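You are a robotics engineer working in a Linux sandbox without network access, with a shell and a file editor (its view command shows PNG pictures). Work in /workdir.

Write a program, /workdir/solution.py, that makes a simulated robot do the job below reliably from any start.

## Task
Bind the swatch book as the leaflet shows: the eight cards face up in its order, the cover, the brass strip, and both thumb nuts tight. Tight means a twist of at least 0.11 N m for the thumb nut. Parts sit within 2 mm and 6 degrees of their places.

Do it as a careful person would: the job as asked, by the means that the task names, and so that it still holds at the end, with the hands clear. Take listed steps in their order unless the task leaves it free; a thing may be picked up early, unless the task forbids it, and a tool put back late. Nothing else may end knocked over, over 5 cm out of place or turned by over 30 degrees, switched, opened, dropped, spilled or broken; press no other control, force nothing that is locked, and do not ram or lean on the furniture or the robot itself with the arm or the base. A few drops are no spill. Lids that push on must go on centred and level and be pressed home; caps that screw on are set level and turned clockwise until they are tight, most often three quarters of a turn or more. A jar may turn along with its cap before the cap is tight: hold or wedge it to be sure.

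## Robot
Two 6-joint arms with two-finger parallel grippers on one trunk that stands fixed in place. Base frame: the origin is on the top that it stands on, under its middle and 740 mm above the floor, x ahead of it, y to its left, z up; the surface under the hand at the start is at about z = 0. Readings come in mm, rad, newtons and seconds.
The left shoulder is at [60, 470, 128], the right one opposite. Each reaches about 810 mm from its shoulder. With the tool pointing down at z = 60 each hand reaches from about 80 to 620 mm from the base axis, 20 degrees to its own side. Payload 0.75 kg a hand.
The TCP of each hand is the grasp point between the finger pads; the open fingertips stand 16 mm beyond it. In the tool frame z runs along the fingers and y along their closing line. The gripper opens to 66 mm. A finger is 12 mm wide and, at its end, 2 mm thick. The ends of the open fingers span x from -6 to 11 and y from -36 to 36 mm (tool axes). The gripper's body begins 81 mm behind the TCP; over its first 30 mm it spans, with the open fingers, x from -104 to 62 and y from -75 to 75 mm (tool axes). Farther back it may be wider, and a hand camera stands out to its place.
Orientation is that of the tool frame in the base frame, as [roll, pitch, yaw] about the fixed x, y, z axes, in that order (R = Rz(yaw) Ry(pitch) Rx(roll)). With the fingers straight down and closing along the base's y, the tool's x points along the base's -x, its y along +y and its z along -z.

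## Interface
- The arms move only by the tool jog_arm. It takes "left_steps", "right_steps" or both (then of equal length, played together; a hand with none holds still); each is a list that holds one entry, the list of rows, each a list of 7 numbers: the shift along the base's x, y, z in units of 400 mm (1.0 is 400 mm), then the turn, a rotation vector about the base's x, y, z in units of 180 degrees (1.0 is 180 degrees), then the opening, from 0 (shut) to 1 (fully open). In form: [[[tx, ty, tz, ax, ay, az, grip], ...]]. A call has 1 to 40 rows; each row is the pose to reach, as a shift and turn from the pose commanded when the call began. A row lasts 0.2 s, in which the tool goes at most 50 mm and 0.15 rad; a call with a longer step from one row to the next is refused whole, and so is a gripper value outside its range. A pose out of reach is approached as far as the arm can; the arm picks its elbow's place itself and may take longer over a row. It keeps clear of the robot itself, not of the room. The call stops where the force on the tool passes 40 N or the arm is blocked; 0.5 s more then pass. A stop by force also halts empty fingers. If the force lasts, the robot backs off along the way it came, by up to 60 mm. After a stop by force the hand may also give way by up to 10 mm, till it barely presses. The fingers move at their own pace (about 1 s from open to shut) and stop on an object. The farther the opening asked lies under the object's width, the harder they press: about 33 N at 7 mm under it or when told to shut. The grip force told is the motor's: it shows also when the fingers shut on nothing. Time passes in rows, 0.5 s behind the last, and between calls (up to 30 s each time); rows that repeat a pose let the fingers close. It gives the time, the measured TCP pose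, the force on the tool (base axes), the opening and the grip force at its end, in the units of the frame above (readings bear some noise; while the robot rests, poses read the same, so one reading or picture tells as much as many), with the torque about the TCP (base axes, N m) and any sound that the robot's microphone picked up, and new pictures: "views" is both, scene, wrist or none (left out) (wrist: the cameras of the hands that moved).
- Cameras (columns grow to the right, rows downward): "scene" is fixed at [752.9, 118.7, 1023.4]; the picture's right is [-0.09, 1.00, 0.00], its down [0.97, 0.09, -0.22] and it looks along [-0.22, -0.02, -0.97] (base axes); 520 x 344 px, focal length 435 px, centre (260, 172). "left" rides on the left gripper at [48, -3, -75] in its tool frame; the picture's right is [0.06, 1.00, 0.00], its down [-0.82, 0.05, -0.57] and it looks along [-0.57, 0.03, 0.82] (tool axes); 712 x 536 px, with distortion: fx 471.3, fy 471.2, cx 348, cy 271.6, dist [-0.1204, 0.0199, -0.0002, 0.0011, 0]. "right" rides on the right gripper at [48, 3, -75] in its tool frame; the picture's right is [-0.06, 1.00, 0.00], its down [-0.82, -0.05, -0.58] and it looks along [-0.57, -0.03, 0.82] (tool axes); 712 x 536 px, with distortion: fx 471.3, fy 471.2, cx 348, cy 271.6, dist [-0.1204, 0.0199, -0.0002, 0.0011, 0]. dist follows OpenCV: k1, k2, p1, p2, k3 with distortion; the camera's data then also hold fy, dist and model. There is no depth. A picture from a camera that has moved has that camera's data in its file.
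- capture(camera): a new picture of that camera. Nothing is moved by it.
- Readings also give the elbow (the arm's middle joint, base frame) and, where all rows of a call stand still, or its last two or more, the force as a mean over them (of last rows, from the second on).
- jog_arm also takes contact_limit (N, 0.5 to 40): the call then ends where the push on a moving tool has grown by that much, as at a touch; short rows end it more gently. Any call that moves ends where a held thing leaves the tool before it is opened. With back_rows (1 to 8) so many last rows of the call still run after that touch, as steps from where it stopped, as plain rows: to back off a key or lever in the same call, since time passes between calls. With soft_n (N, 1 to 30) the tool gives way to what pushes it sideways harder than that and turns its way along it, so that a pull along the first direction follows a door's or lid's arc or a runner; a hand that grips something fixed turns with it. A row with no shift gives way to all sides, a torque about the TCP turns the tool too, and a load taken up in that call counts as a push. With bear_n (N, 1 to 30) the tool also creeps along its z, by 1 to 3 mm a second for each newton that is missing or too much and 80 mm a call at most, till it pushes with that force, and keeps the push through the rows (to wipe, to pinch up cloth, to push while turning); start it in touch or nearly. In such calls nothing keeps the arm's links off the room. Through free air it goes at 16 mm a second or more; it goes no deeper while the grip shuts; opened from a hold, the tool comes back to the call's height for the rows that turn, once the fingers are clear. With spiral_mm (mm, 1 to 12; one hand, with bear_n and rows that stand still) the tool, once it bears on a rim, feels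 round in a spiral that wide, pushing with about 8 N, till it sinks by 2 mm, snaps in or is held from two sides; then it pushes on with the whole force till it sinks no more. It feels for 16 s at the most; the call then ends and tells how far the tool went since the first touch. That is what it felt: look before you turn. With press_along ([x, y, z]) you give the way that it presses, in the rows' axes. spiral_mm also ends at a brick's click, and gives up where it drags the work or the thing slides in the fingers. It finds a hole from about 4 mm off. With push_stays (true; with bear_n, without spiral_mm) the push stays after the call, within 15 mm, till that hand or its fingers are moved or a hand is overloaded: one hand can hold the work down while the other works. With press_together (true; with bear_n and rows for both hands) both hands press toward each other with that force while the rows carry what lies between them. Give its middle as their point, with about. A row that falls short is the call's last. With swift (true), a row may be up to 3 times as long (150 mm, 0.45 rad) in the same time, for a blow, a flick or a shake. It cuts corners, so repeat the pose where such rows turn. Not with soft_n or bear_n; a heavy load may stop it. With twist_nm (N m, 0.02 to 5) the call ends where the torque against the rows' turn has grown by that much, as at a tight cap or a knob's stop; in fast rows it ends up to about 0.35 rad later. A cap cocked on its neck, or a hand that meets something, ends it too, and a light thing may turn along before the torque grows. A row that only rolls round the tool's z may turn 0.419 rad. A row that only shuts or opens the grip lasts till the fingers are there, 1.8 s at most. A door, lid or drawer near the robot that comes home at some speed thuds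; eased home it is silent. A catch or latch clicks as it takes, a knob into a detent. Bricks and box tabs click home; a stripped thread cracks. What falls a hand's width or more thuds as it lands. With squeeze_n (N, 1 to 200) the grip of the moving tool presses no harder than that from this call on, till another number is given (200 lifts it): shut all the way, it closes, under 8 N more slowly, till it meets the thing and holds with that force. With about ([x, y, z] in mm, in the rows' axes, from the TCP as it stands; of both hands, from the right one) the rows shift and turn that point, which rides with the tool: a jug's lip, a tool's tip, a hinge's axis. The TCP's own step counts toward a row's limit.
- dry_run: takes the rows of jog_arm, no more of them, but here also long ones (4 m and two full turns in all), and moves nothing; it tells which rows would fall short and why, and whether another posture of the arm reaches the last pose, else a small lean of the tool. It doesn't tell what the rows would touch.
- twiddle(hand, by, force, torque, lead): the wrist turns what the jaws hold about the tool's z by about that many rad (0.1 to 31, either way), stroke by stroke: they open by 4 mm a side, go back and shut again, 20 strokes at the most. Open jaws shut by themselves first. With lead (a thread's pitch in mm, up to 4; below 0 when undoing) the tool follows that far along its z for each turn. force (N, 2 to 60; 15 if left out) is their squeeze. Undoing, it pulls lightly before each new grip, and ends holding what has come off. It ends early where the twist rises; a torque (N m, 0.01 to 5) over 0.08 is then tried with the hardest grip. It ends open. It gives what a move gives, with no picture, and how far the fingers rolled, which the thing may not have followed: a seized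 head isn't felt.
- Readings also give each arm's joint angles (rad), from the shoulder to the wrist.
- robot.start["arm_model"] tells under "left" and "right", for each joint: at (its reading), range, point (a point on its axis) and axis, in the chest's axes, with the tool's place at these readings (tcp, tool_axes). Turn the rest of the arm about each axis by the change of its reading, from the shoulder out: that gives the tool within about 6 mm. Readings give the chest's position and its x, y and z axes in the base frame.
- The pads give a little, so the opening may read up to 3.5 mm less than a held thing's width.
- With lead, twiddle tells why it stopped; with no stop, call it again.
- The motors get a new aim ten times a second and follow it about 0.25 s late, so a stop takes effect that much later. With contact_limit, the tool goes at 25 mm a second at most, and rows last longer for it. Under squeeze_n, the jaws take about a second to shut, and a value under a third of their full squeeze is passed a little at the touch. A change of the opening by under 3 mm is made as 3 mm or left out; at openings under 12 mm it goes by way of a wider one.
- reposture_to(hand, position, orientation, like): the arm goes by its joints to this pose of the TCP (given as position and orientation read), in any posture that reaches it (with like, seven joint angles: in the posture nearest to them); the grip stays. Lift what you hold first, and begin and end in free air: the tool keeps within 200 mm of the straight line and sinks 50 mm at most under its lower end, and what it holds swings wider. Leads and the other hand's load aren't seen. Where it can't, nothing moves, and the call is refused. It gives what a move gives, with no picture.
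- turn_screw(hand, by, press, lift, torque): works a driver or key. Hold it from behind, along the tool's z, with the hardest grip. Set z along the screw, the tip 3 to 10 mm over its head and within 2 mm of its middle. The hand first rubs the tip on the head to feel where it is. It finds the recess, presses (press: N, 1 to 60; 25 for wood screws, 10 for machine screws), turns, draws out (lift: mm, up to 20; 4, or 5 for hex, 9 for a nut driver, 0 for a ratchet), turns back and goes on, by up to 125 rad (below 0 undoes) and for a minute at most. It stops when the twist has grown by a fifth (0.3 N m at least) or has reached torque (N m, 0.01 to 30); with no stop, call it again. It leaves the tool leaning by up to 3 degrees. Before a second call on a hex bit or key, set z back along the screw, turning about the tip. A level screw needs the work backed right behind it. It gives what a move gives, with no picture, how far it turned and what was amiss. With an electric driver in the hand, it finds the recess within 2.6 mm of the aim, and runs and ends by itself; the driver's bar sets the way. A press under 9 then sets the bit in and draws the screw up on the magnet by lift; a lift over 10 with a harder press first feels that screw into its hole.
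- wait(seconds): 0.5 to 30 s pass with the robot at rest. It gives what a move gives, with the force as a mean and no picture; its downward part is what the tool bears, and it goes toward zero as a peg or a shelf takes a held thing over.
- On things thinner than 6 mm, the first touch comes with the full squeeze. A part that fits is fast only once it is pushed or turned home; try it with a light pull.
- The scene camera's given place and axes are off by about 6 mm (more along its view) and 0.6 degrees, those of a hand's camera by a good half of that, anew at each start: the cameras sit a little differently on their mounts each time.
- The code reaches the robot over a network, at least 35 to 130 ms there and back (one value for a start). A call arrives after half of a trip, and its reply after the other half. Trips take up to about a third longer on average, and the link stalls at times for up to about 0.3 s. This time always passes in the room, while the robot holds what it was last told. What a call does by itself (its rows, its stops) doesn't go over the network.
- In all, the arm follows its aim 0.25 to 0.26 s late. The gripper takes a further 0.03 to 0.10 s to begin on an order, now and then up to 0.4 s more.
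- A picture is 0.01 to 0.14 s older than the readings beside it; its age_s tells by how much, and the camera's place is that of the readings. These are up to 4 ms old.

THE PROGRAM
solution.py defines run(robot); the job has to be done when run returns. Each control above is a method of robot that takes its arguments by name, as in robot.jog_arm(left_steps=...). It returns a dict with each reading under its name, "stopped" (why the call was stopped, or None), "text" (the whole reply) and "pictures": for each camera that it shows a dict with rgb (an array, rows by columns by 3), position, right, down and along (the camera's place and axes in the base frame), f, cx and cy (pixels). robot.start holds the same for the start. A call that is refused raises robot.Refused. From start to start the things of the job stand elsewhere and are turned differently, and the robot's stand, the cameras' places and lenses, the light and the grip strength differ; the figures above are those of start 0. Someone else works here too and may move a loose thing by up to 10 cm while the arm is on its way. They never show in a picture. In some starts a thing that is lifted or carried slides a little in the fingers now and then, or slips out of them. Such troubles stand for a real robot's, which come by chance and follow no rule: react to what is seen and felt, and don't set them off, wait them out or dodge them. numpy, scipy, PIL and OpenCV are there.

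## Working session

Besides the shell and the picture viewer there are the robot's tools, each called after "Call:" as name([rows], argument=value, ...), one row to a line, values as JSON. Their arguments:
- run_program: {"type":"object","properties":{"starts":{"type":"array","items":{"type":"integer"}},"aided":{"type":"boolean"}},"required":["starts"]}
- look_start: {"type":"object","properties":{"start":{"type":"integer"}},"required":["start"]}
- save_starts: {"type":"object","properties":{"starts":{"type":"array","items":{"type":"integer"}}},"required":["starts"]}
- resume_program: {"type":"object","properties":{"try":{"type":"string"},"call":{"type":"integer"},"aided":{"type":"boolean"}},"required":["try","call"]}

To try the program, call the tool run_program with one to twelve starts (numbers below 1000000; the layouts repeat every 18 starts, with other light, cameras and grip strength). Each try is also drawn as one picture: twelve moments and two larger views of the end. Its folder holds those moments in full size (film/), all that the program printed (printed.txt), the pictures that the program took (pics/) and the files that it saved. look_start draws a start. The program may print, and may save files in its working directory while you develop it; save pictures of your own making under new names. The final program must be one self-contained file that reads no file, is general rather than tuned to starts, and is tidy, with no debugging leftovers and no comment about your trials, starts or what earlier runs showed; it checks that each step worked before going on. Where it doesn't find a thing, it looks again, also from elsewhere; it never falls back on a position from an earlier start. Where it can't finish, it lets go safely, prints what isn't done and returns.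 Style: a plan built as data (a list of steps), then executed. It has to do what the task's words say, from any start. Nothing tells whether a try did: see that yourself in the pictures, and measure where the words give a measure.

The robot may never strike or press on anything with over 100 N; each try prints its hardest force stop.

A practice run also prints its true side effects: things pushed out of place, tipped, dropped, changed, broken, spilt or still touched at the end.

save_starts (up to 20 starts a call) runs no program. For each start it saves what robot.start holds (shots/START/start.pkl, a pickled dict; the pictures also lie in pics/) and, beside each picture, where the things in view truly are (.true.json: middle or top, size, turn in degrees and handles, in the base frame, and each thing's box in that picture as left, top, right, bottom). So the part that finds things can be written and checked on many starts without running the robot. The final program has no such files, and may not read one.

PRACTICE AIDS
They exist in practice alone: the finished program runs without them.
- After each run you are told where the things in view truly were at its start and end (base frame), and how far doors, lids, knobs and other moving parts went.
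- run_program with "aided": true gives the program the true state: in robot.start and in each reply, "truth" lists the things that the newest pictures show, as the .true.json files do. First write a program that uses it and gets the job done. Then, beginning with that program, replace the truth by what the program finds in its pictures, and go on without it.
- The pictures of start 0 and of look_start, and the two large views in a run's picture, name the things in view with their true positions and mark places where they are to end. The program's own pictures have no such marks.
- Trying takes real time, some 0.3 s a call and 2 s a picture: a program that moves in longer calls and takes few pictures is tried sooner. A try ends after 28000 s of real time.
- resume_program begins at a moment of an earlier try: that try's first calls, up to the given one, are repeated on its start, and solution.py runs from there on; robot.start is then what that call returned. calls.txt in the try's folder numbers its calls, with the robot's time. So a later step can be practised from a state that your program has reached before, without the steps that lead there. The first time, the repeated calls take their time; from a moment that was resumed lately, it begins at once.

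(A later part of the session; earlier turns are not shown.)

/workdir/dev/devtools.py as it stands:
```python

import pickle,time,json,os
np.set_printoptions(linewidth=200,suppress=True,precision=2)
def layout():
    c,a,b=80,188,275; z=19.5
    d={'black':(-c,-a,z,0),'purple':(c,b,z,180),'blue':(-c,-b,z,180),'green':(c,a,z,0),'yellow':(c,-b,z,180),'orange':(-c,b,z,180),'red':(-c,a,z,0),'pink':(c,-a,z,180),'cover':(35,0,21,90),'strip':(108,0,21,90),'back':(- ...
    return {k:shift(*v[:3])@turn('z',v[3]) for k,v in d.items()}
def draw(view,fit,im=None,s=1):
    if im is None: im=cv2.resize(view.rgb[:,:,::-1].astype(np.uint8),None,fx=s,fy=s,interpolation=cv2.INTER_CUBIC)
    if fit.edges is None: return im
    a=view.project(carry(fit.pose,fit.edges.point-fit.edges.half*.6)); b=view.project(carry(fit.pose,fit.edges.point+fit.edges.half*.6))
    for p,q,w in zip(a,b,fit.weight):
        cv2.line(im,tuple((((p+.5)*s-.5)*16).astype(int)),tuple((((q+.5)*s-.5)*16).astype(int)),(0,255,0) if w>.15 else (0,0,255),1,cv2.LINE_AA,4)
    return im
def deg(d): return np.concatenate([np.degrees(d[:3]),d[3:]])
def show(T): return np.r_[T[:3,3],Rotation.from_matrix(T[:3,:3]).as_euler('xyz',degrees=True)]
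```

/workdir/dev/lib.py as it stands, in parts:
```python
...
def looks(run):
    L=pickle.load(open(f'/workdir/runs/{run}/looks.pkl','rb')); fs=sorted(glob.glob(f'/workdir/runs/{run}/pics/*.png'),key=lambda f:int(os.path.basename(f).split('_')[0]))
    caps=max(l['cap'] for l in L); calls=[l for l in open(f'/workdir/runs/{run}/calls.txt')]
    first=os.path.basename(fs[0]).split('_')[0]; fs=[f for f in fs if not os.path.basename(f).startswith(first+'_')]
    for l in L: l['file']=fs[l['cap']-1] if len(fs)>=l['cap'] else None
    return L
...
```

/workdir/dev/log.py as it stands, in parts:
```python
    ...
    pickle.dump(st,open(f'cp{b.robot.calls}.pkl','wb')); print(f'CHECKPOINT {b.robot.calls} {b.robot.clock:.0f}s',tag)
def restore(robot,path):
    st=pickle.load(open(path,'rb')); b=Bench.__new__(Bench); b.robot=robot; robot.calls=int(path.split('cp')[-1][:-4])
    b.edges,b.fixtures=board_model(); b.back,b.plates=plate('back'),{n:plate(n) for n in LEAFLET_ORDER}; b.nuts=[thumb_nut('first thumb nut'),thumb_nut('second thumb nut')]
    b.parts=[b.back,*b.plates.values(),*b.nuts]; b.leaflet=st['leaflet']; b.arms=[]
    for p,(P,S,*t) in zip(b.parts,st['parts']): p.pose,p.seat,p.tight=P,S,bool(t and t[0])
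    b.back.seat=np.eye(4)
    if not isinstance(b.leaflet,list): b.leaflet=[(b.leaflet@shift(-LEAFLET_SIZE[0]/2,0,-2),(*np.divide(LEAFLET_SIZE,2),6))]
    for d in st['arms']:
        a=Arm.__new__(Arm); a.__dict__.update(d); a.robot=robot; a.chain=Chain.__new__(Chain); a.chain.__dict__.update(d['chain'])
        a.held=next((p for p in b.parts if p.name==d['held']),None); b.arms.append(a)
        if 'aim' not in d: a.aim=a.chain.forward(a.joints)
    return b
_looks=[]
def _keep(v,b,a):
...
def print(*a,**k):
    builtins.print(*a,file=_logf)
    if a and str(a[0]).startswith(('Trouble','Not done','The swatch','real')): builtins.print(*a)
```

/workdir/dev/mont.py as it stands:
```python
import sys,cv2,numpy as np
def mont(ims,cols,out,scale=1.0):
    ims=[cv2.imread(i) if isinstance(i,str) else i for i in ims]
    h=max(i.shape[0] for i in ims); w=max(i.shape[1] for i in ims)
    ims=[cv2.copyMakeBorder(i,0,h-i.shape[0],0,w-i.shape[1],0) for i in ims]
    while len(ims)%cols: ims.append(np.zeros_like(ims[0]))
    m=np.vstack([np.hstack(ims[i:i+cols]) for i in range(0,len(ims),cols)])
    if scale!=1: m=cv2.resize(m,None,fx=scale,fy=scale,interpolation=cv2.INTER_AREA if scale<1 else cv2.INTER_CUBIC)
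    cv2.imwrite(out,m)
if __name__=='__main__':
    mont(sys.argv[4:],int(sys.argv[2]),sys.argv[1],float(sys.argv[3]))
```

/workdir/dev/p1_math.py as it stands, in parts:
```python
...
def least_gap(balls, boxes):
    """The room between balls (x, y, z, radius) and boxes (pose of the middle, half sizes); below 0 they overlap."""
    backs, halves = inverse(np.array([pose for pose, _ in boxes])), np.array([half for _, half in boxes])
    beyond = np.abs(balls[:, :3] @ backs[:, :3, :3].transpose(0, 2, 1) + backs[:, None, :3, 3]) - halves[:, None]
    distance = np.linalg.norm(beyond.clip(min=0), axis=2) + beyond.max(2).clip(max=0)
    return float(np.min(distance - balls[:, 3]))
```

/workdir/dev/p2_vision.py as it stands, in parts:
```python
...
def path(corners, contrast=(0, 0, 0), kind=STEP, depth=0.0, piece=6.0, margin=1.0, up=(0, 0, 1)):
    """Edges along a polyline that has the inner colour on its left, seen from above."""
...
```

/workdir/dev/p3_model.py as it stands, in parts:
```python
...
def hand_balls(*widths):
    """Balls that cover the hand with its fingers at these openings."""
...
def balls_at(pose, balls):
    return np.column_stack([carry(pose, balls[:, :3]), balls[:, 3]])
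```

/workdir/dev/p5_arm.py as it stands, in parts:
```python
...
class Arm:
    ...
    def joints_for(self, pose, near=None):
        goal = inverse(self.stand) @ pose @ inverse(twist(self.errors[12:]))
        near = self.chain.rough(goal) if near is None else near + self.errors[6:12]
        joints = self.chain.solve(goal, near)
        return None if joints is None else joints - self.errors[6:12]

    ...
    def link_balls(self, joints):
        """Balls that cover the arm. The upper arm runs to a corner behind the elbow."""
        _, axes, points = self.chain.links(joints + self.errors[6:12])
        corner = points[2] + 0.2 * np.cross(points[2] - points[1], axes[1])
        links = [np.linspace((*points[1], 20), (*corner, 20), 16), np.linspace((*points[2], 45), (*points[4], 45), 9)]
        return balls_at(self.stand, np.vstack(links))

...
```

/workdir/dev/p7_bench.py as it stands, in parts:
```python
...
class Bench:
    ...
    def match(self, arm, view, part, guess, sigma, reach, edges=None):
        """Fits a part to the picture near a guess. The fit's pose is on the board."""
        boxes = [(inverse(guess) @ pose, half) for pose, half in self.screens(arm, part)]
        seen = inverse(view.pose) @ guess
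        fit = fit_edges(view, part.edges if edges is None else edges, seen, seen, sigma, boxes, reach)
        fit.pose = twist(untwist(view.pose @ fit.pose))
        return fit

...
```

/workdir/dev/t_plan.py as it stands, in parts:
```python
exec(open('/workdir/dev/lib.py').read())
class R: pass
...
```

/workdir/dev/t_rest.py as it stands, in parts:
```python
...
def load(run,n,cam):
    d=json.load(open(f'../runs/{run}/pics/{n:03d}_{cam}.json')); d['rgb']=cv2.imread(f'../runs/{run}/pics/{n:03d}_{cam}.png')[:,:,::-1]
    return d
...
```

```bash
cd /workdir/runs; sed -n '50,75p' 030_start22/log.txt | cut -c1-200; grep -n -B6 -A2 "STOP.*held thing" 030_start27/log.txt | cut -c1-170 | head -30; for r in 032_*; do echo "## $r"; grep -h -A12 DROPPED $r/log.txt | grep -E "DROPPED|^== " | awk '/DROPPED/{printf "%s\n",$0; n=0; next} n==0{print "      ->",$0; n=1}' | cut -c1-120; done | grep -A1 -E "DROPPED.*\[ *-(4|5|6|7|8|9|10)[0-9]\.[0-9]* +-?([0-9]|[0-7][0-9])\." 
```

```text
  STOP jog_arm stopped in row 1 (left hand): the held thing left the tool; the commanded pose is now the measured one
Trouble with 'put the purple on the posts': the left arm was stopped: stopped in row 1 (left hand): the held thing left the tool; the commanded pose is now the measured one
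CHECKPOINT 98 182s before recover
  o20 register r24 2 0.33 d [ 0.   -0.02 -0.02 -0.21  0.   -0.  ]
  o20 register r80 25 0.76 d [ 0.19  0.14  0.1  -0.49  0.19  0.18]
  o20 register r12 2 0.33 d [ 0.01 -0.02 -0.02 -0.18  0.   -0.03]
  o20 match purple r40 13 0.26 d [-4.73 10.97 -3.6  -1.38 -3.96  5.07]
  o20 match purple r100 12 0.31 d [ 0.18  3.69 -1.1  14.38 -4.45  5.94]
Trouble with 'put the purple on the posts': the purple is not in the fingers as it should be
CHECKPOINT 103 191s before recover
survey [('back', [-76.0, -1.0, 90.0]), ('purple', None), ('blue', [-78.0, -275.0, -178.0]), ('green', [80.0, 188.0, 0.0]), ('yellow', [82.0, -275.0, 180.0]), ('orange', [-80.0, 275.0, 180.0]), ('red',
Trouble with 'put the purple on the posts': the purple is not to be seen
CHECKPOINT 110 205s before recover
survey [('back', [-76.0, -1.0, 90.0]), ('purple', None), ('blue', [-78.0, -275.0, -178.0]), ('green', [80.0, 188.0, 0.0]), ('yellow', [82.0, -275.0, 180.0]), ('orange', [-80.0, 275.0, 180.0]), ('red',
Trouble with 'put the purple on the posts': the purple is not to be seen
CHECKPOINT 111 205s before recover
survey [('back', [-76.0, -1.0, 90.0]), ('purple', None), ('blue', [-78.0, -275.0, -178.0]), ('green', [80.0, 188.0, 0.0]), ('yellow', [82.0, -275.0, 180.0]), ('orange', [-80.0, 275.0, 180.0]), ('red',
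Trouble with 'put the purple on the posts': the purple is not to be seen
Not done: put the purple on the posts; put the blue on the posts; put the green on the posts; put the yellow on the posts; put the orange on the posts; put the red on the posts; put the pink on the po
real 180.8518784046173 cpu 15.60536733
570-  STOP jog_arm stopped in row 4 (left hand): the torque grew by the amount asked; the commanded pose is now the measured one
571-[955 1665s] roll 3.00 True 18.8 [-91.55  39.88  65.  ]
572-  o153 register r24 127 0.82 d [ 0.02 -0.02 -0.01 -0.17 -0.2  -0.22]
573-  o153 sight_nut r36 16 1.00 d [-0.   -0.   -0.   -0.07  0.29  0.  ]
574-[963 1678s] centre [ 0.13  0.23 -0.56  0.61 -1.57]
575-[964 1679s] grip 18.6 23.8
576:  STOP jog_arm stopped in row 20 (left hand): the held thing left the tool; the commanded pose is now the measured one
577-Trouble with 'tighten thumb nut 2': the left arm was stopped: stopped in row 20 (left hand): the held thing left the tool; the commanded pose is now the measured one
578-CHECKPOINT 965 1686s before recover
DROPPED red come_down [-69.21   5.01  80.16   0.12  -0.06  90.74]
      -> == pink R right c8.9 lean15 off13 from [  80.  -188.    19.4    0.     0.   180. ] via [ -80.  -275.    19.4   
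--
DROPPED cover swing [-47.97  -5.22  79.02   0.13   0.31  89.94]
      -> == cover D left c3.3 lean30 off-0 from [-29.97 -10.22  29.78  33.77  -0.    92.  ] via [ 6.86 12.18 21.   -0.  
--
DROPPED first thumb nut swing [-42.32  -7.15 104.96  -0.32  -0.24 -21.58]
      -> == first thumb nut S left c0.0 lean-0 off-3 from [-6.  12.  22.4  0.   0.   0. ] 
DROPPED second thumb nut swing [-85.04 -40.61  93.2    1.28   1.02  22.33]
      -> == second thumb nut S left c0.0 lean-0 off-1 from [-135.   -73.5   22.4    0.     0.     0. ] 
--
DROPPED green come_down [-78.55  -4.12  82.48  -0.43  -0.05  90.02]
      -> == green S left c5.1 lean15 off13 from [-73.41  -1.31  44.35  35.52  -0.    90.  ] 
--
DROPPED cover come_down [-72.15   2.98  81.6   -0.12   0.55  89.55]
      -> == cover S left c3.3 lean15 off1 from [-71.76  -0.04  51.06  23.71  -0.    88.  ] 
--
DROPPED first thumb nut come_down [-88.58 -35.5   89.46   0.16   0.17   0.55]
      -> == first thumb nut S left c0.8 lean-0 off-3 from [-103.55  266.85   30.      0.      0.      0.  ] 
--
DROPPED blue come_down [-68.42  -5.25  79.84  -0.04  -0.05  90.09]
      -> == blue S left c6.7 lean10 off13 from [-68.14  -2.13  38.91  39.98  -0.    90.  ] 
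DROPPED red come_down [-71.01   4.2   79.62  -0.18  -0.3   89.94]
      -> == red S left c2.3 lean-5 off0 from [-69.53   4.    45.5   28.77  -0.    90.  ] 
DROPPED first thumb nut swing [-105.93    3.84   88.22    0.18    0.11   -8.44]
      -> == first thumb nut S left c0.0 lean-0 off-2 from [-136.5   18.    22.4    0.     0.     0. ] 
```

```bash
cd /workdir/runs; grep -n -E "DROPPED|Trouble|==|LOCATE|STOP|sink|grip |wiped" 032_start14/log.txt | sed -n '/DROPPED cover/,$p' | cut -c1-190 | awk 'NR<=12 || NR>95' | head -120
```

```text
386:DROPPED cover swing [-24.13  -5.77  69.79   0.38  -0.19  89.96]
387:Trouble with 'put the cover on the posts': synthetic drop
389:[693 1199s] grip 0.0 17.2
391:== cover D left c1.1 lean-0 off-4 from [ -6.38  -5.2   18.64 -11.78   0.    88.  ] via [ 6.87 -5.27 21.    0.    0.   88.41]
394:  LOCATE cover True [ -6.4   -6.18  18.51 -11.38  -0.54  88.21] top 11 [([-3.0, 1.0, 17.0], 88.0, 11)]
395:[708 1244s] grip 0.0 3.7
397:[714 1254s] sink left [ 0.17 -0.    0.24 -0.07 -0.27  0.03]
398:[715 1257s] wiped [13.27  0.91  0.  ] [ -9.34 -14.8   33.83 170.42  -6.15  58.37]
401:  LOCATE cover True [ -4.51  -7.25  18.7  -12.79  -0.35  89.5 ] top 13 [([-1.0, -0.0, 17.0], 90.0, 12)]
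402:== cover D left c1.0 lean-0 off-5 from [ -4.51  -7.25  18.7  -12.79  -0.35  89.5 ] via [ 6.55  0.19 21.    0.    0.   89.73]
405:  LOCATE cover True [ -4.46  -7.36  18.68 -12.17  -0.27  89.63] top 12 [([-1.0, -0.0, 17.0], 90.0, 12)]
406:[724 1280s] grip 0.0 5.2
570:[985 1830s] sink left [-0.69  0.07 -0.07 -0.3  -0.97  1.09]
574:[989 1834s] sink left [ 0.53  0.6   0.13 -0.61 -1.32  1.2 ]
581:== strip S left c5.4 lean30 off14 from [108.   0.  21.   0.   0.  90.] 
587:[1010 1871s] sink left [ 1.39  0.6  -0.29 -0.9   0.03 -1.67]
588:[1011 1873s] grip 15.1 21.9
591:DROPPED strip swing [ 47.57 -13.47  63.06   0.18   0.26  89.96]
592:Trouble with 'put the strip on the posts': synthetic drop
594:[1017 1883s] grip 0.0 16.3
596:== strip S left c2.7 lean15 off13 from [70. -9. 21.  0.  0. 92.] 
602:[1043 1938s] sink left [ 0.3   0.15 -0.17  1.22 -0.56  0.72]
603:[1044 1940s] grip 15.1 21.6
612:[1056 1958s] sink left [-0.23 -0.23 -0.26  0.15  0.78  0.8 ]
613:[1058 1961s] sink left [-0.25 -0.21 -0.35  0.28  0.52  0.8 ]
617:[1060 1962s] sink left [ 1.13 -0.68 -0.11  0.36  0.52 -0.31]
624:== first thumb nut S left c0.8 lean-0 off-2 from [ 97.5 109.5  22.4   0.    0.    0. ] 
630:[1080 1999s] sink left [-0.13  0.21  0.1   0.8   0.89  0.37]
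631:[1081 2000s] grip 18.5 22.2
634:DROPPED first thumb nut swing [-42.32  -7.15 104.96  -0.32  -0.24 -21.58]
635:Trouble with 'set thumb nut 1 on its post': synthetic drop
637:[1087 2011s] grip 0.0 16.9
641:== first thumb nut S left c0.0 lean-0 off-3 from [-6.  12.  22.4  0.   0.   0. ] 
647:[1111 2067s] sink left [-0.92  0.18 -0.17  0.35  0.51  0.96]
648:[1112 2068s] grip 18.5 22.1
657:[1127 2087s] sink left [ 0.07  0.29 -0.31  0.03 -0.8   0.88]
658:[1129 2089s] sink left [-0.01  0.11  0.02  0.31 -0.42  1.17]
668:== second thumb nut R left c4.7 lean10 off-1 from [-142.5 -105.    22.4    0.     0.     0. ] via [   0.    60.    22.4    0.     0.  -120. ]
671:  LOCATE second thumb nut True [-141.92 -100.83    8.64  176.39   88.83  176.32] top 91 [([-89.0, -33.0, 56.0], 102.0, 0), ([-137.0, -97.0, 16.0], -176.0, 0)]
672:== second thumb nut NO LEG [-141.92 -100.83    8.64  176.39   88.83  176.32]
674:== second thumb nut R left c4.8 lean-10 off0 from [-142.5 -105.    22.4    0.     0.     0. ] via [ 0.  60.  22.4  0.   0.  60. ]
680:[1163 2165s] sink left [ 0.38  0.03 -0.31 -1.6  -1.26  0.23]
681:[1164 2166s] grip 18.5 22.0
684:DROPPED second thumb nut swing [-85.04 -40.61  93.2    1.28   1.02  22.33]
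685:Trouble with 'set thumb nut 2 on its post': synthetic drop
687:[1170 2176s] grip 0.0 17.7
691:== second thumb nut S left c0.0 lean-0 off-1 from [-135.   -73.5   22.4    0.     0.     0. ] 
697:[1196 2230s] sink left [-1.36 -0.18 -0.04  1.2   0.17 -0.37]
698:[1197 2232s] grip 18.5 21.9
702:Trouble with 'set thumb nut 2 on its post': the second thumb nut is not in the fingers as it should be
704:[1200 2236s] grip 18.5 22.3
706:[1210 2253s] sink left [ 0.09  0.26 -0.52 -0.51 -0.29  0.65]
710:== second thumb nut S left c0.0 lean-0 off-2 from [ 0.43 60.74 22.4   0.    0.    0.  ] 
716:  LOCATE second thumb nut True [  0.61  58.92  10.07 179.01   1.61 115.7 ] top 178 [([-89.0, -33.0, 56.0], 102.0, 0), ([4.0, 66.0, 16.0], 18.0, 180)]
717:Trouble with 'set thumb nut 2 on its post': the second thumb nut is not where it was seen
722:== second thumb nut NO LEG [  0.61  58.92  10.07 179.01   1.61 115.7 ]
724:== second thumb nut S left c0.0 lean-0 off-2 from [ 1.5 58.5 22.4  0.   0.   0. ] 
730:  LOCATE second thumb nut True [  0.56  58.98  10.22 179.21   1.6  126.94] top 178 [([-89.0, -33.0, 56.0], 102.0, 0), ([4.0, 66.0, 16.0], 18.0, 180)]
731:Trouble with 'set thumb nut 2 on its post': the second thumb nut is not where it was seen
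736:== second thumb nut NO LEG [  0.56  58.98  10.22 179.21   1.6  126.94]
738:== second thumb nut S left c0.0 lean-0 off-2 from [ 1.5 58.5 22.4  0.   0.   0. ] 
744:  LOCATE second thumb nut True [  0.32  59.01  10.39 178.63  -0.12  51.18] top 179 [([-89.0, -33.0, 56.0], 102.0, 0), ([4.0, 66.0, 16.0], 18.0, 180)]
745:Trouble with 'set thumb nut 2 on its post': the second thumb nut is not where it was seen
750:== second thumb nut NO LEG [  0.32  59.01  10.39 178.63  -0.12  51.18]
752:== second thumb nut S left c0.0 lean-0 off-2 from [ 1.5 58.5 22.4  0.   0.   0. ] 
758:  LOCATE second thumb nut True [  0.33  59.02  10.49 178.55   0.83  80.61] top 178 [([-89.0, -33.0, 56.0], 102.0, 0), ([4.0, 66.0, 16.0], 18.0, 180)]
759:Trouble with 'set thumb nut 2 on its post': the second thumb nut is not where it was seen
764:== second thumb nut NO LEG [  0.33  59.02  10.49 178.55   0.83  80.61]
766:== second thumb nut S left c0.0 lean-0 off-2 from [ 1.5 58.5 22.4  0.   0.   0. ] 
772:  LOCATE second thumb nut True [  0.57  59.12  10.54 178.64  -0.3   21.7 ] top 179 [([-89.0, -33.0, 56.0], 102.0, 0), ([4.0, 66.0, 16.0], 18.0, 180)]
773:Trouble with 'set thumb nut 2 on its post': the second thumb nut is not where it was seen
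778:== second thumb nut NO LEG [  0.57  59.12  10.54 178.64  -0.3   21.7 ]
780:== second thumb nut S left c0.0 lean-0 off-2 from [ 1.5 58.5 22.4  0.   0.   0. ] 
786:  LOCATE second thumb nut True [  0.29  59.08  10.61 178.79   0.66  89.42] top 179 [([-89.0, -33.0, 56.0], 102.0, 0), ([4.0, 66.0, 16.0], 18.0, 180)]
787:Trouble with 'set thumb nut 2 on its post': the second thumb nut is not where it was seen
```

```bash
cd /workdir/dev; cat lib.py; ls ../runs/032_start14/pics | grep scene | grep png | tr '\n' ' '; cat > /tmp/lf.py <<'E'
import sys,glob,pickle,re
sys.path.insert(0,'/workdir/dev')
import numpy as np
r=sys.argv[1]
for f in sorted(glob.glob(f'/workdir/runs/{r}/cp*.pkl'),key=lambda s:int(re.findall(r'cp(\d+)',s)[0])):
    st=pickle.load(open(f,'rb'))
    if st['leaflet']:
        P=st['leaflet'][0][0]; B=st['arms'][0]['board']
        print(f.split('/')[-1],np.round((B@P)[:3,3]),np.round(B[:2,3],1),end=' | ')
E
python3 /tmp/lf.py 032_start14; echo; cd ../runs; python3 - <<'E'
import glob,re
hs=[]
order=["black","purple","blue","green","yellow","orange","red","pink","cover","strip"]
below={n:2.4*min(i,8)+(4 if i==9 else 0) for i,n in enumerate(order)}
for f in glob.glob('03[02]*/log.txt'):
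    L=open(f).read().split('\n'); cur=None
    for i,l in enumerate(L):
        m=re.match(r'CHECKPOINT.*put the (\w+)',l)
        if m: cur=m[1]
        if l.startswith('     back') and 'off_posts' in L[i+1]:
            b,h=re.findall(r'off_posts (\S+) h (\S+)',L[i+1])[0]; hs.append((round(float(h)-below[cur],1),float(b),cur,f[:11]))
hs.sort(); print(len(hs)); print(hs[:4]); print(hs[-16:]); print(sorted(hs,key=lambda x:x[1])[-8:])
E
```

```text
import sys,pickle,json,time,glob,os
sys.path.insert(0,'/workdir/dev')
for f in sorted(glob.glob('/workdir/dev/p[0-9a]_*.py')): exec(compile(open(f).read(),f,'exec'))
from mont import mont
exec(open('/workdir/dev/devtools.py').read())
def looks(run):
    L=pickle.load(open(f'/workdir/runs/{run}/looks.pkl','rb')); fs=sorted(glob.glob(f'/workdir/runs/{run}/pics/*.png'),key=lambda f:int(os.path.basename(f).split('_')[0]))
    caps=max(l['cap'] for l in L); calls=[l for l in open(f'/workdir/runs/{run}/calls.txt')]
    first=os.path.basename(fs[0]).split('_')[0]; fs=[f for f in fs if not os.path.basename(f).startswith(first+'_')]
    for l in L: l['file']=fs[l['cap']-1] if len(fs)>=l['cap'] else None
    return L
def view_of(l):
    d=json.load(open(l['file'][:-4]+'.json')); d['rgb']=cv2.imread(l['file'])[:,:,::-1]; v=View(d); v.pose=l['pose']; v.blocked=finger_mask(v,l['mount'],l['width']); return v
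000_scene.png 015_scene.png 072_scene.png 1017_scene.png 1092_scene.png 1159_scene.png 1214_scene.png 1246_scene.png 1289_scene.png 1310_scene.png 1319_scene.png 1337_scene.png 1346_scene.png 1365_scene.png 1374_scene.png 1393_scene.png 1402_scene.png 1424_scene.png 1433_scene.png 159_scene.png 367_scene.png 453_scene.png 523_scene.png 648_scene.png 759_scene.png 889_scene.png cp0.pkl [204. 146. 132.] [456.8  93.3] | cp25.pkl [204. 146. 132.] [456.8  93.3] | cp45.pkl [204. 146. 132.] [456.8  93.3] | cp97.pkl [204. 146. 132.] [456.8  93.3] | cp121.pkl [204. 146. 132.] [456.8  93.3] | cp172.pkl [204. 146. 132.] [456.8  93.3] | cp232.pkl [204. 146. 132.] [456.8  93.3] | cp284.pkl [204. 146. 132.] [456.8  93.3] | cp314.pkl [204. 146. 132.] [456.8  93.3] | cp372.pkl [204. 146. 132.] [456.8  93.3] | cp397.pkl [204. 146. 132.] [456.8  93.3] | cp444.pkl [204. 146. 132.] [456.8  93.3] | cp464.pkl [204. 146. 132.] [456.8  93.3] | cp520.pkl [204. 146. 132.] [456.8  93.3] | cp584.pkl [204. 146. 132.] [456.8  93.3] | cp662.pkl [204. 146. 132.] [456.8  93.3] | cp692.pkl [204. 146. 132.] [456.8  93.3] | cp819.pkl [204. 146. 132.] [456.8  93.3] | cp944.pkl [204. 146. 132.] [456.8  93.3] | cp993.pkl [204. 146. 132.] [456.8  93.3] | cp1016.pkl [204. 146. 132.] [456.8  93.3] | cp1064.pkl [204. 146. 132.] [456.8  93.3] | cp1086.pkl [204. 146. 132.] [456.8  93.3] | cp1137.pkl [204. 146. 132.] [456.8  93.3] | cp1169.pkl [204. 146. 132.] [456.8  93.3] | cp1199.pkl [204. 138. 132.] [456.8  93.3] | cp1234.pkl [204. 134. 132.] [456.8  93.3] | cp1261.pkl [204. 134. 132.] [456.8  93.3] | cp1289.pkl [204. 134. 132.] [456.8  93.3] | cp1317.pkl [204. 134. 132.] [456.8  93.3] | cp1348.pkl [204. 134. 132.] [456.8  93.3] | cp1375.pkl [204. 134. 132.] [456.8  93.3] | 
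58
[(-1.7, 0.88, 'strip', '032_start14'), (-1.3, 0.79, 'cover', '032_start14'), (-0.5, 0.72, 'strip', '032_start24'), (-0.4, 1.28, 'strip', '032_start23')]
[(1.1, 0.85, 'yellow', '032_start12'), (1.1, 0.99, 'blue', '032_start12'), (1.1, 1.02, 'orange', '032_start1/'), (1.2, 0.59, 'pink', '032_start1/'), (1.2, 0.78, 'pink', '032_start12'), (1.2, 1.25, 'blue', '032_start14'), (1.3, 0.75, 'pink', '032_start14'), (1.3, 0.86, 'yellow', '032_start14'), (1.4, 0.57, 'black', '032_start1/'), (1.4, 0.59, 'red', '032_start23'), (1.5, 1.38, 'black', '032_start23'), (2.0, 0.56, 'black', '032_start24'), (5.3, 2.76, 'cover', '032_start21'), (5.6, 2.58, 'cover', '032_start21'), (5.9, 0.4, 'black', '032_start21'), (5.9, 0.6, 'blue', '032_start1/')]
[(-0.4, 1.28, 'strip', '032_start23'), (0.2, 1.28, 'blue', '032_start24'), (-0.3, 1.29, 'strip', '032_start1/'), (1.5, 1.38, 'black', '032_start23'), (0.8, 1.42, 'yellow', '032_start1/'), (1.0, 1.47, 'pink', '032_start24'), (5.6, 2.58, 'cover', '032_start21'), (5.3, 2.76, 'cover', '032_start21')]
```

```bash
cd /workdir/runs; grep -n -E "DROPPED|Trouble|==|LOCATE|STOP|sink|grip |wiped|survey|lookout" 032_start23/log.txt | sed -n '/DROPPED cover/,$p' | cut -c1-200 | awk 'NR<=42'; echo ...;  grep -n -E "DROPPED|Trouble|==|LOCATE|STOP|sink|grip |wiped|survey|lookout" 032_start23/log.txt | sed -n '/DROPPED first/,$p' | cut -c1-200 | head -50
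```

```text
325:DROPPED cover swing [-33.17  -5.92  74.69   0.06   0.33  90.57]
326:Trouble with 'put the cover on the posts': synthetic drop
328:[578 975s] grip 0.0 25.9
329:survey [('cover', [-13.0, -7.0, 92.0]), ('strip', [110.0, 2.0, 90.0]), ('first ', [-111.0, 110.0, 0.0]), ('second', [45.0, -123.0, 0.0])]
330:== cover S left c10.6 lean-10 off-11 from [-13.43  -7.06  20.16  -2.62  -0.    92.  ] 
336:  STOP jog_arm stopped in row 4 (left hand): the force on the tool passed its limit at 43 N (the readings are from after the stop); the commanded pose is now the measured one
337:Trouble with 'put the cover on the posts': the left arm was stopped: stopped in row 4 (left hand): the force on the tool passed its limit at 43 N (the readings are from after the stop); the comman
339:survey [('cover', [-13.0, -7.0, 92.0]), ('strip', [110.0, 2.0, 90.0]), ('first ', [-111.0, 110.0, 0.0]), ('second', [45.0, -123.0, 0.0])]
340:== cover S left c10.7 lean-10 off-11 from [-13.43  -7.06  20.16  -2.62  -0.    92.  ] 
352:[655 1115s] sink left [ 2.39  2.21 -1.49 -4.97  0.04 -9.97]
353:[656 1119s] grip 0.0 8.6
354:Trouble with 'put the cover on the posts': the fingers did not close on the cover
356:survey [('cover', [-13.0, -5.0, 90.0]), ('strip', [110.0, 2.0, 90.0]), ('first ', [-111.0, 110.0, 0.0]), ('second', [45.0, -123.0, 0.0])]
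357:== cover S left c10.4 lean-0 off42 from [-13.43  -5.05  20.16  -2.62   0.    90.  ] 
369:[701 1194s] sink left [  2.22   3.44  -0.19  -4.84   0.25 -11.06]
370:[702 1198s] grip 0.0 2.4
371:Trouble with 'put the cover on the posts': the fingers did not close on the cover
373:survey [('cover', [-13.0, -5.0, 90.0]), ('strip', [110.0, 2.0, 90.0]), ('first ', [-111.0, 110.0, 0.0]), ('second', [45.0, -123.0, 0.0])]
374:== cover D left c2.2 lean15 off-3 from [-13.43  -5.05  20.16  -2.62   0.    90.  ] via [ 7.93  9.95 21.    0.    0.   90.  ]
377:[717 1238s] grip 0.3 0.0
379:[724 1249s] sink left [-0.05  0.01  0.17  0.23 -0.66 -0.22]
380:[725 1252s] wiped [22.11 15.15  0.  ] [  -2.15    3.25   37.2  -177.62  -16.02  -91.72]
383:== cover S left c6.1 lean-0 off12 from [-11.83  -2.82  20.31  -2.53   0.3   89.97] 
392:[755 1299s] sink left [ 3.03  2.85 -0.3  -5.34  0.54 -5.99]
393:[756 1303s] grip 0.0 17.4
394:Trouble with 'put the cover on the posts': the fingers did not close on the cover
396:survey [('cover', [-9.0, -3.0, 88.0]), ('strip', [110.0, 2.0, 90.0]), ('first ', [-111.0, 110.0, 0.0]), ('second', [45.0, -123.0, 0.0])]
397:== cover D left c2.5 lean15 off-3 from [ -8.99  -3.    18.64 -11.78   0.    88.  ] via [13.29 11.92 21.   -0.    0.   88.57]
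400:  LOCATE cover True [ -9.18  -4.09  18.07 -11.12   0.32  90.05] top 11 [([-14.0, -2.0, 16.0], 90.0, 11)]
401:[772 1350s] grip 0.0 25.6
403:[778 1360s] sink left [-0.08  0.15  0.2  -0.16 -0.01 -0.34]
404:[779 1364s] wiped [22.48 16.01  0.  ] [  -6.22   -0.51   35.33 -168.37  -15.4   -94.22]
407:  LOCATE cover True [ -7.75  -2.33  18.37 -11.55   0.25  89.95] top 12 [([-12.0, -0.0, 16.0], 90.0, 11)]
408:== cover D left c2.5 lean15 off-3 from [ -7.75  -2.33  18.37 -11.55   0.25  89.95] via [14.03 12.67 21.   -0.    0.   89.95]
411:  LOCATE cover True [ -7.63  -2.37  18.42 -11.49   0.29  90.02] top 11 [([-12.0, -0.0, 16.0], 90.0, 11)]
412:[788 1387s] grip 0.0 0.1
414:[795 1397s] sink left [ 0.08  0.04 -0.23 -0.7   0.83 -0.57]
415:[796 1401s] wiped [21.66 15.04  0.  ] [  -2.6     1.66   36.22 -168.35  -15.66  -94.22]
418:  LOCATE cover True [ -6.79   0.02  18.58 -11.83   0.3   90.11] top 12 [([-11.0, 2.0, 17.0], 90.0, 12)]
419:== cover D left c2.6 lean15 off-3 from [ -6.79   0.02  18.58 -11.83   0.3   90.11] via [16.14 15.01 21.   -0.    0.   90.11]
422:  LOCATE cover True [ -6.89  -0.13  18.48 -11.77   0.25  90.1 ] top 12 [([-11.0, 2.0, 17.0], 90.0, 12)]
423:[805 1424s] grip 0.6 0.0
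...
655:DROPPED first thumb nut come_down [-88.58 -35.5   89.46   0.16   0.17   0.55]
656:Trouble with 'set thumb nut 1 on its post': synthetic drop
658:[1180 2166s] grip 0.0 23.0
659:survey [('first ', [-104.0, 267.0, 0.0]), ('second', [45.0, -123.0, 0.0])]
662:== first thumb nut S left c0.8 lean-0 off-3 from [-103.55  266.85   30.      0.      0.      0.  ] 
665:  LOCATE first thumb nut True [-113.88  268.42   12.09 -179.99  -71.9   179.98] top 108 [([-78.0, -2.0, 47.0], 74.0, 180), ([40.0, -121.0, 16.0], -165.0, 0)]
666:== first thumb nut R left c23.6 lean90 off2 from [-113.88  268.42   12.09 -179.99  -71.9   179.98] via [ -0.    56.93  23.    -0.   -43.    90.01]
669:  LOCATE first thumb nut False [-113.88  268.42   12.09 -179.99  -71.9   179.98] top 108 [([-78.0, -2.0, 47.0], 74.0, 180), ([40.0, -121.0, 16.0], -165.0, 0)]
670:survey [('first ', [111.0, 282.0, 0.0]), ('second', [45.0, -123.0, 0.0])]
671:== first thumb nut S left c0.6 lean-0 off-3 from [110.8  281.73  30.     0.     0.     0.  ] 
674:  LOCATE first thumb nut True [ 105.15  284.92   14.03  179.65  -71.01 -179.51] top 109 [([-78.0, -2.0, 47.0], 74.0, 180), ([40.0, -121.0, 16.0], -165.0, 0)]
675:== first thumb nut R left c20.7 lean90 off-1 from [ 105.15  284.92   14.03  179.65  -71.01 -179.51] via [ -0.    56.93  23.     0.11 -43.    89.83]
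678:  LOCATE first thumb nut False [ 105.15  284.92   14.03  179.65  -71.01 -179.51] top 109 [([-78.0, -2.0, 47.0], 74.0, 180), ([40.0, -121.0, 16.0], -165.0, 0)]
680:[1220 2278s] lookout left (0, 230, 170)
681:== first thumb nut S left c0.9 lean-0 off-3 from [102.91 183.91  30.     0.     0.     0.  ] 
684:  LOCATE first thumb nut False [102.91 183.91  30.     0.     0.     0.  ] top 0 [([-78.0, -2.0, 47.0], 74.0, 180), ([40.0, -121.0, 16.0], -165.0, 0)]
686:[1227 2296s] lookout left (-60, 120, 220)
687:== first thumb nut S left c0.6 lean-0 off-3 from [103.5 264.   30.    0.    0.    0. ] 
690:  LOCATE first thumb nut False [103.5 264.   30.    0.    0.    0. ] top 0 [([-78.0, -2.0, 47.0], 74.0, 180), ([40.0, -121.0, 16.0], -165.0, 0)]
692:[1234 2313s] lookout left (-60, 20, 190)
693:== first thumb nut S left c1.4 lean-0 off-3 from [103.5 178.5  30.    0.    0.    0. ] 
696:  LOCATE first thumb nut True [ 104.37  178.18   15.41 -178.66  -70.77  178.12] top 109 [([-78.0, -2.0, 47.0], 74.0, 180), ([40.0, -121.0, 16.0], -165.0, 0)]
697:== first thumb nut R left c20.2 lean-70 off-1 from [ 104.37  178.18   15.41 -178.66  -70.77  178.12] via [  2.66  58.47  23.    -0.43 -43.   150.64]
700:  LOCATE first thumb nut False [ 104.37  178.18   15.41 -178.66  -70.77  178.12] top 109 [([-78.0, -2.0, 47.0], 74.0, 180), ([40.0, -121.0, 16.0], -165.0, 0)]
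702:[1249 2358s] lookout left (30, 90, 150)
703:== first thumb nut R left c6.5 lean20 off0 from [ 19.5 -21.   30.    0.    0.    0. ] via [  0.   60.   22.4   0.    0.  -60. ]
706:  LOCATE first thumb nut False [ 19.5 -21.   30.    0.    0.    0. ] top 0 [([-78.0, -2.0, 47.0], 74.0, 180), ([40.0, -121.0, 16.0], -165.0, 0)]
708:[1258 2388s] lookout left (-110, 300, 190)
709:== first thumb nut S left c0.7 lean-0 off-3 from [105.  265.5  30.    0.    0.    0. ] 
712:  LOCATE first thumb nut True [ 104.34  265.25   15.8  -178.34  -69.82  177.63] top 110 [([-78.0, -2.0, 47.0], 74.0, 180), ([40.0, -121.0, 16.0], -165.0, 0)]
713:== first thumb nut R left c20.3 lean-70 off-1 from [ 104.34  265.25   15.8  -178.34  -69.82  177.63] via [  2.66  58.47  23.    -0.57 -43.   150.83]
716:  LOCATE first thumb nut True [115.65 264.03   6.49  31.76  79.49  32.09] top 81 [([-78.0, -2.0, 47.0], 74.0, 180), ([40.0, -121.0, 16.0], -165.0, 0)]
717:== first thumb nut NO LEG [115.65 264.03   6.49  31.76  79.49  32.09]
719:[1276 2446s] lookout right (0, 230, 170)
720:== first thumb nut R left c9.5 lean30 off1 from [ 99.  -31.5  30.    0.    0.    0. ] via [  0.   60.   22.4   0.    0.  -60. ]
723:  LOCATE first thumb nut False [ 99.  -31.5  30.    0.    0.    0. ] top 0 [([-78.0, -2.0, 47.0], 74.0, 180), ([40.0, -121.0, 16.0], -165.0, 0)]
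725:[1298 2512s] lookout right (-60, 120, 220)
726:== first thumb nut S left c2.1 lean-0 off-3 from [108.  172.5  30.    0.    0.    0. ] 
729:  LOCATE first thumb nut True [ 104.63  177.83   14.9  -178.54  -70.4   177.93] top 110 [([-78.0, -2.0, 47.0], 74.0, 180), ([40.0, -121.0, 16.0], -165.0, 0)]
730:== first thumb nut R left c19.6 lean-70 off-1 from [ 104.63  177.83   14.9  -178.54  -70.4   177.93] via [  2.66  58.47  23.    -0.49 -43.   150.71]
733:  LOCATE first thumb nut False [ 104.63  177.83   14.9  -178.54  -70.4   177.93] top 110 [([-78.0, -2.0, 47.0], 74.0, 180), ([40.0, -121.0, 16.0], -165.0, 0)]
734:Trouble with 'set thumb nut 1 on its post': the right arm cannot reach that far
736:survey [('first ', [111.0, 264.0, 0.0]), ('second', [45.0, -123.0, 0.0])]
739:== first thumb nut S left c0.8 lean-0 off-3 from [110.8  263.87  30.     0.     0.     0.  ] 
742:  LOCATE first thumb nut True [ 105.21  264.85   13.67 -178.62  -71.57  178.08] top 108 [([-78.0, -2.0, 47.0], 74.0, 180), ([40.0, -121.0, 16.0], -165.0, 0)]
743:== first thumb nut R left c31.5 lean80 off2 from [ 105.21  264.85   13.67 -178.62  -71.57  178.08] via [  0.    64.5   19.25 -90.   -89.54  -0.  ]
746:  LOCATE first thumb nut False [ 105.21  264.85   13.67 -178.62  -71.57  178.08] top 108 [([-78.0, -2.0, 47.0], 74.0, 180), ([40.0, -121.0, 16.0], -165.0, 0)]
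747:survey [('first ', [-104.0, 267.0, 0.0]), ('second', [45.0, -123.0, 0.0])]
748:== first thumb nut S left c0.6 lean-0 off-3 from [-103.55  266.85   30.      0.      0.      0.  ] 
751:  LOCATE first thumb nut True [-113.72  264.35   11.42 -178.6   -71.8   178.07] top 108 [([-78.0, -2.0, 47.0], 74.0, 180), ([40.0, -121.0, 16.0], -165.0, 0)]
```

```bash
cd /workdir/dev; cat t_plan.py | head -40; cat > /tmp/a.py <<'E'
exec(open('/workdir/dev/lib.py').read())
import os; os.chdir('/tmp')
src=open('/workdir/dev/log.py').read(); exec(src[src.index('def restore'):src.index('_looks=[]')])
class R: pass
b=restore(R(),'/workdir/runs/032_start14/cp1169.pkl')
L=looks('032_start14')
arm=b.arms[0]
for l in L:
    if l['n']>=175 and l['hand']=='left':
        j=arm.joints_for(l['tool'])
        if j is None: continue
        print(l['n'],os.path.basename(l['file']),l['who'],show(l['tool']),'hand %.1f links %.1f'%(least_gap(balls_at(l['tool'],hand_balls(l['width'])),b.leaflet),least_gap(arm.link_balls(j),b.leaflet)))
print(b.leaflet, arm.chain.length)
E
python3 /tmp/a.py | head -40
```

```text
exec(open('/workdir/dev/lib.py').read())
class R: pass
def setup(i):
    r=R(); r.start=pickle.load(open(f'../shots/{i}/start.pkl','rb')); b=Bench(r)
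    T=json.load(open(f'../shots/{i}/pics/000_scene.true.json'))['things']
    bt=[t for t in T if 'board' in t['name']][0]; B=shift(*bt['centre'][:2])
    for a in b.arms: a.board=B
    for k,P in layout().items():
        if k in b.plates: b.plates[k].pose=P
    for n,t in zip(b.nuts,[t for t in T if 'nut' in t['name']]):
        c=carry(inverse(B),t['centre']); R_=np.eye(4)
        if t['tilt']>5: R_=turn('y',t['tilt']) if c[0]>150 else turn('x',t['tilt'])
        n.pose=shift(*c)@R_@shift(z=6.5)
    return b
def desc(l,p):
    P=p.pose@l.grasp; Q=l.to@l.grasp; g=l.grasp
    return f"{l.arm.hand[0]} c{l.cost:.1f} lean{math.degrees(math.asin(g[2,0])):.0f} tilt{tilt(P):.0f} off{carry(g,[2.6,0,12])[0]:.0f} s{l.arm.stretch(P):.2f}/{l.arm.stretch(Q):.2f}"+('' if l.kind==0 else f' {"SRD"[l.kind]} via{l.to[:2,3].round()} t{toppled(l.to):.0f} ht{tilt(Q):.0f}')
if __name__=='__main__':
  for i in sys.argv[1:]:
    b=setup(i); t0=time.time(); out=[]
    for k,p in list(b.plates.items())+[('nut',n) for n in b.nuts]:
        if k=='nut': seat=shift((-40,40)[b.nuts.index(p)],18,28+13)
        else: seat=shift(0,18 if k=='strip' else 0,b.stack_height+p.size[2])
        o=k+': '
        try:
          for _ in range(5):
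            l=next_leg(b,p,seat); o+=desc(l,p)+' | '
            p.pose=l.to if (l.kind==0 or k!='nut' or toppled(l.to)>30) else shift(*l.to[:2,3],22.5)
            if l.kind==0: break
        except AttributeError as e: o+='no hand'
        p.seat=seat; out.append(o)
    print(i,f'{time.time()-t0:.1f}s'); print('   '+'\n   '.join(out if os.environ.get('V') else [o for o in out if (o[:3] in ('nut',) and 'via' in o) or 'no hand' in o or ' D ' in o]))
175 1260_left.png ['locate', 'w'] [-136.49  -72.64   45.5   179.59   -0.32  120.07] hand 18.6 links 2.5
176 1267_left.png ['check_grip', 'pick'] [-139.21  -71.94   45.56  179.62   -0.79  120.17] hand 16.6 links 2.7
178 1293_left.png ['sight_nut', 'measure_nut'] [ -93.13   40.79   95.05 -179.23   -0.36   38.41] hand 67.4 links 54.7
179 1297_left.png ['locate', 'w'] [  -1.4    60.76   73.98 -179.63   -0.47  134.52] hand 164.0 links 31.4
180 1302_left.png ['locate', 'w'] [  0.09  59.83  45.67 179.99   0.41 135.13] hand 151.6 links 28.8
182 1314_left.png ['sight_nut', 'measure_nut'] [ -92.92   38.71   95.32 -179.46    0.17   38.3 ] hand 68.4 links 54.2
184 1324_left.png ['locate', 'w'] [  -0.16   58.51   67.24 -179.92   -0.7   135.38] hand 162.1 links 29.1
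185 1329_left.png ['locate', 'w'] [ -0.69  60.15  46.19 179.9    0.77 135.43] hand 150.8 links 29.5
187 1341_left.png ['sight_nut', 'measure_nut'] [ -93.69   39.62   96.02 -179.66    0.07   38.65] hand 67.9 links 55.3
189 1351_left.png ['locate', 'w'] [  -0.71   56.72   68.69 -179.56   -0.62  134.97] hand 162.4 links 29.0
190 1357_left.png ['locate', 'w'] [ -0.02  59.69  45.11 179.91   0.79 135.13] hand 150.9 links 29.1
192 1369_left.png ['sight_nut', 'measure_nut'] [ -91.67   40.47   97.73 -179.77   -0.02   38.64] hand 70.2 links 55.5
194 1379_left.png ['locate', 'w'] [   0.05   56.04   67.92 -179.77   -0.77  135.57] hand 162.7 links 28.2
195 1385_left.png ['locate', 'w'] [ -0.6   58.78  44.75 179.61   0.41 134.99] hand 150.1 links 28.2
197 1397_left.png ['sight_nut', 'measure_nut'] [ -91.79   40.68   95.45 -179.53   -0.23   38.53] hand 68.8 links 54.8
199 1407_left.png ['locate', 'w'] [   0.57   55.56   67.94 -179.64   -0.82  135.05] hand 163.2 links 27.9
200 1416_left.png ['locate', 'w'] [ -0.17  60.58  42.34 179.45   0.22 135.11] hand 149.5 links 28.2
202 1428_left.png ['sight_nut', 'measure_nut'] [ -93.56   40.67   94.74 -179.37   -0.11   38.41] hand 67.2 links 54.9
204 1438_left.png ['locate', 'w'] [   0.49   56.73   67.63 -179.75   -0.65  135.29] hand 162.9 links 28.5
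205 1443_left.png ['locate', 'w'] [ -0.65  60.25  46.49 179.36   0.1  134.96] hand 150.8 links 28.4
[(array([[   0.45,   -0.05,    0.89, -252.65],
       [   0.02,    1.  ,    0.05,   52.4 ],
       [  -0.89,    0.  ,    0.45,  131.65],
       [   0.  ,    0.  ,    0.  ,    1.  ]]), (np.float64(148.5), np.float64(210.0), 6))] 605.9259326779439
```

```bash
cd /workdir/runs/032_start1; sed -n '519,531p;545,550p' log.txt | cut -c1-150; python3 ../../dev/mont.py /tmp/m.png 3 0.62 $(sed -n '520,530p;543,549p' log.txt | grep -o -E "^  o[0-9]+" | tr -d ' ' | uniq | sed 's/$/.jpg/') ../032_start23/o$(sed -n '664p' ../032_start23/log.txt | grep -o -E "o[0-9]+" | head -1 | tr -d o).jpg
```

```text
== first thumb nut R right c15.5 lean-50 off-0 from [ 112.91 -104.93   19.67   90.05  -26.23  -26.26] via [ -78.8  -109.3    23.62   16.25   -7.85  14
  o139 register r24 89 0.98 d [-0.25 -0.06 -0.13 -0.45 -0.27 -0.25]
  o139 match first  r50 49 0.75 d [ 5.99 -1.19  0.02 -0.74 -2.57 -0.91]
  LOCATE first thumb nut True [ 113.73 -104.32   17.03   96.62  -26.17  -27.57] top 96 [([-14.0, -332.0, 8.0], 0.0, 20), ([107.0, -100.0, 19.0], -26.0
[939 1620s] come_down right [-0.12  0.36  0.2   0.06  0.67 -0.31]
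  o140 register r24 62 0.98 d [-0.24  0.01 -0.09 -0.3   0.01 -0.19]
  o140 match first  r50 62 0.95 d [-5.65  1.17  0.    0.88  2.67  0.84]
  LOCATE first thumb nut True [ 112.91 -105.18   19.71   90.4   -26.24  -26.28] top 90 [([-14.0, -332.0, 8.0], 0.0, 20), ([107.0, -100.0, 19.0], -26.0
[947 1637s] come_down right [ 0.11  0.21  0.38  0.13  0.28 -0.25]
  o141 register r24 65 1.00 d [-0.19  0.08  0.01 -0.26  0.19 -0.09]
  o141 match first  r50 41 0.63 d [ 8.47 -0.29 -0.01 -2.27 -3.9  -1.74]
  LOCATE first thumb nut False [ 112.91 -105.18   19.71   90.4   -26.24  -26.28] top 90 [([-14.0, -332.0, 8.0], 0.0, 20), ([107.0, -100.0, 19.0], -26.
Trouble with 'set thumb nut 1 on its post': the first thumb nut is not where it was seen
  LOCATE first thumb nut True [ 113.36 -103.82   18.38   92.78  -26.3   -25.78] top 92 [([-14.0, -332.0, 8.0], 0.0, 20), ([107.0, -100.0, 19.0], -26.0
[988 1742s] come_down right [-0.21 -0.15 -0.   -0.14  0.31 -1.73]
  o147 register r24 75 0.90 d [ 0.07 -0.04 -0.   -0.2   0.15  0.08]
  o147 match first  r50 44 0.67 d [-2.06 -1.46  0.    0.4   0.72  1.26]
  LOCATE first thumb nut False [ 113.36 -103.82   18.38   92.78  -26.3   -25.78] top 92 [([-14.0, -332.0, 8.0], 0.0, 20), ([107.0, -100.0, 19.0], -26.
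Trouble with 'set thumb nut 1 on its post': the first thumb nut is not where it was seen
```

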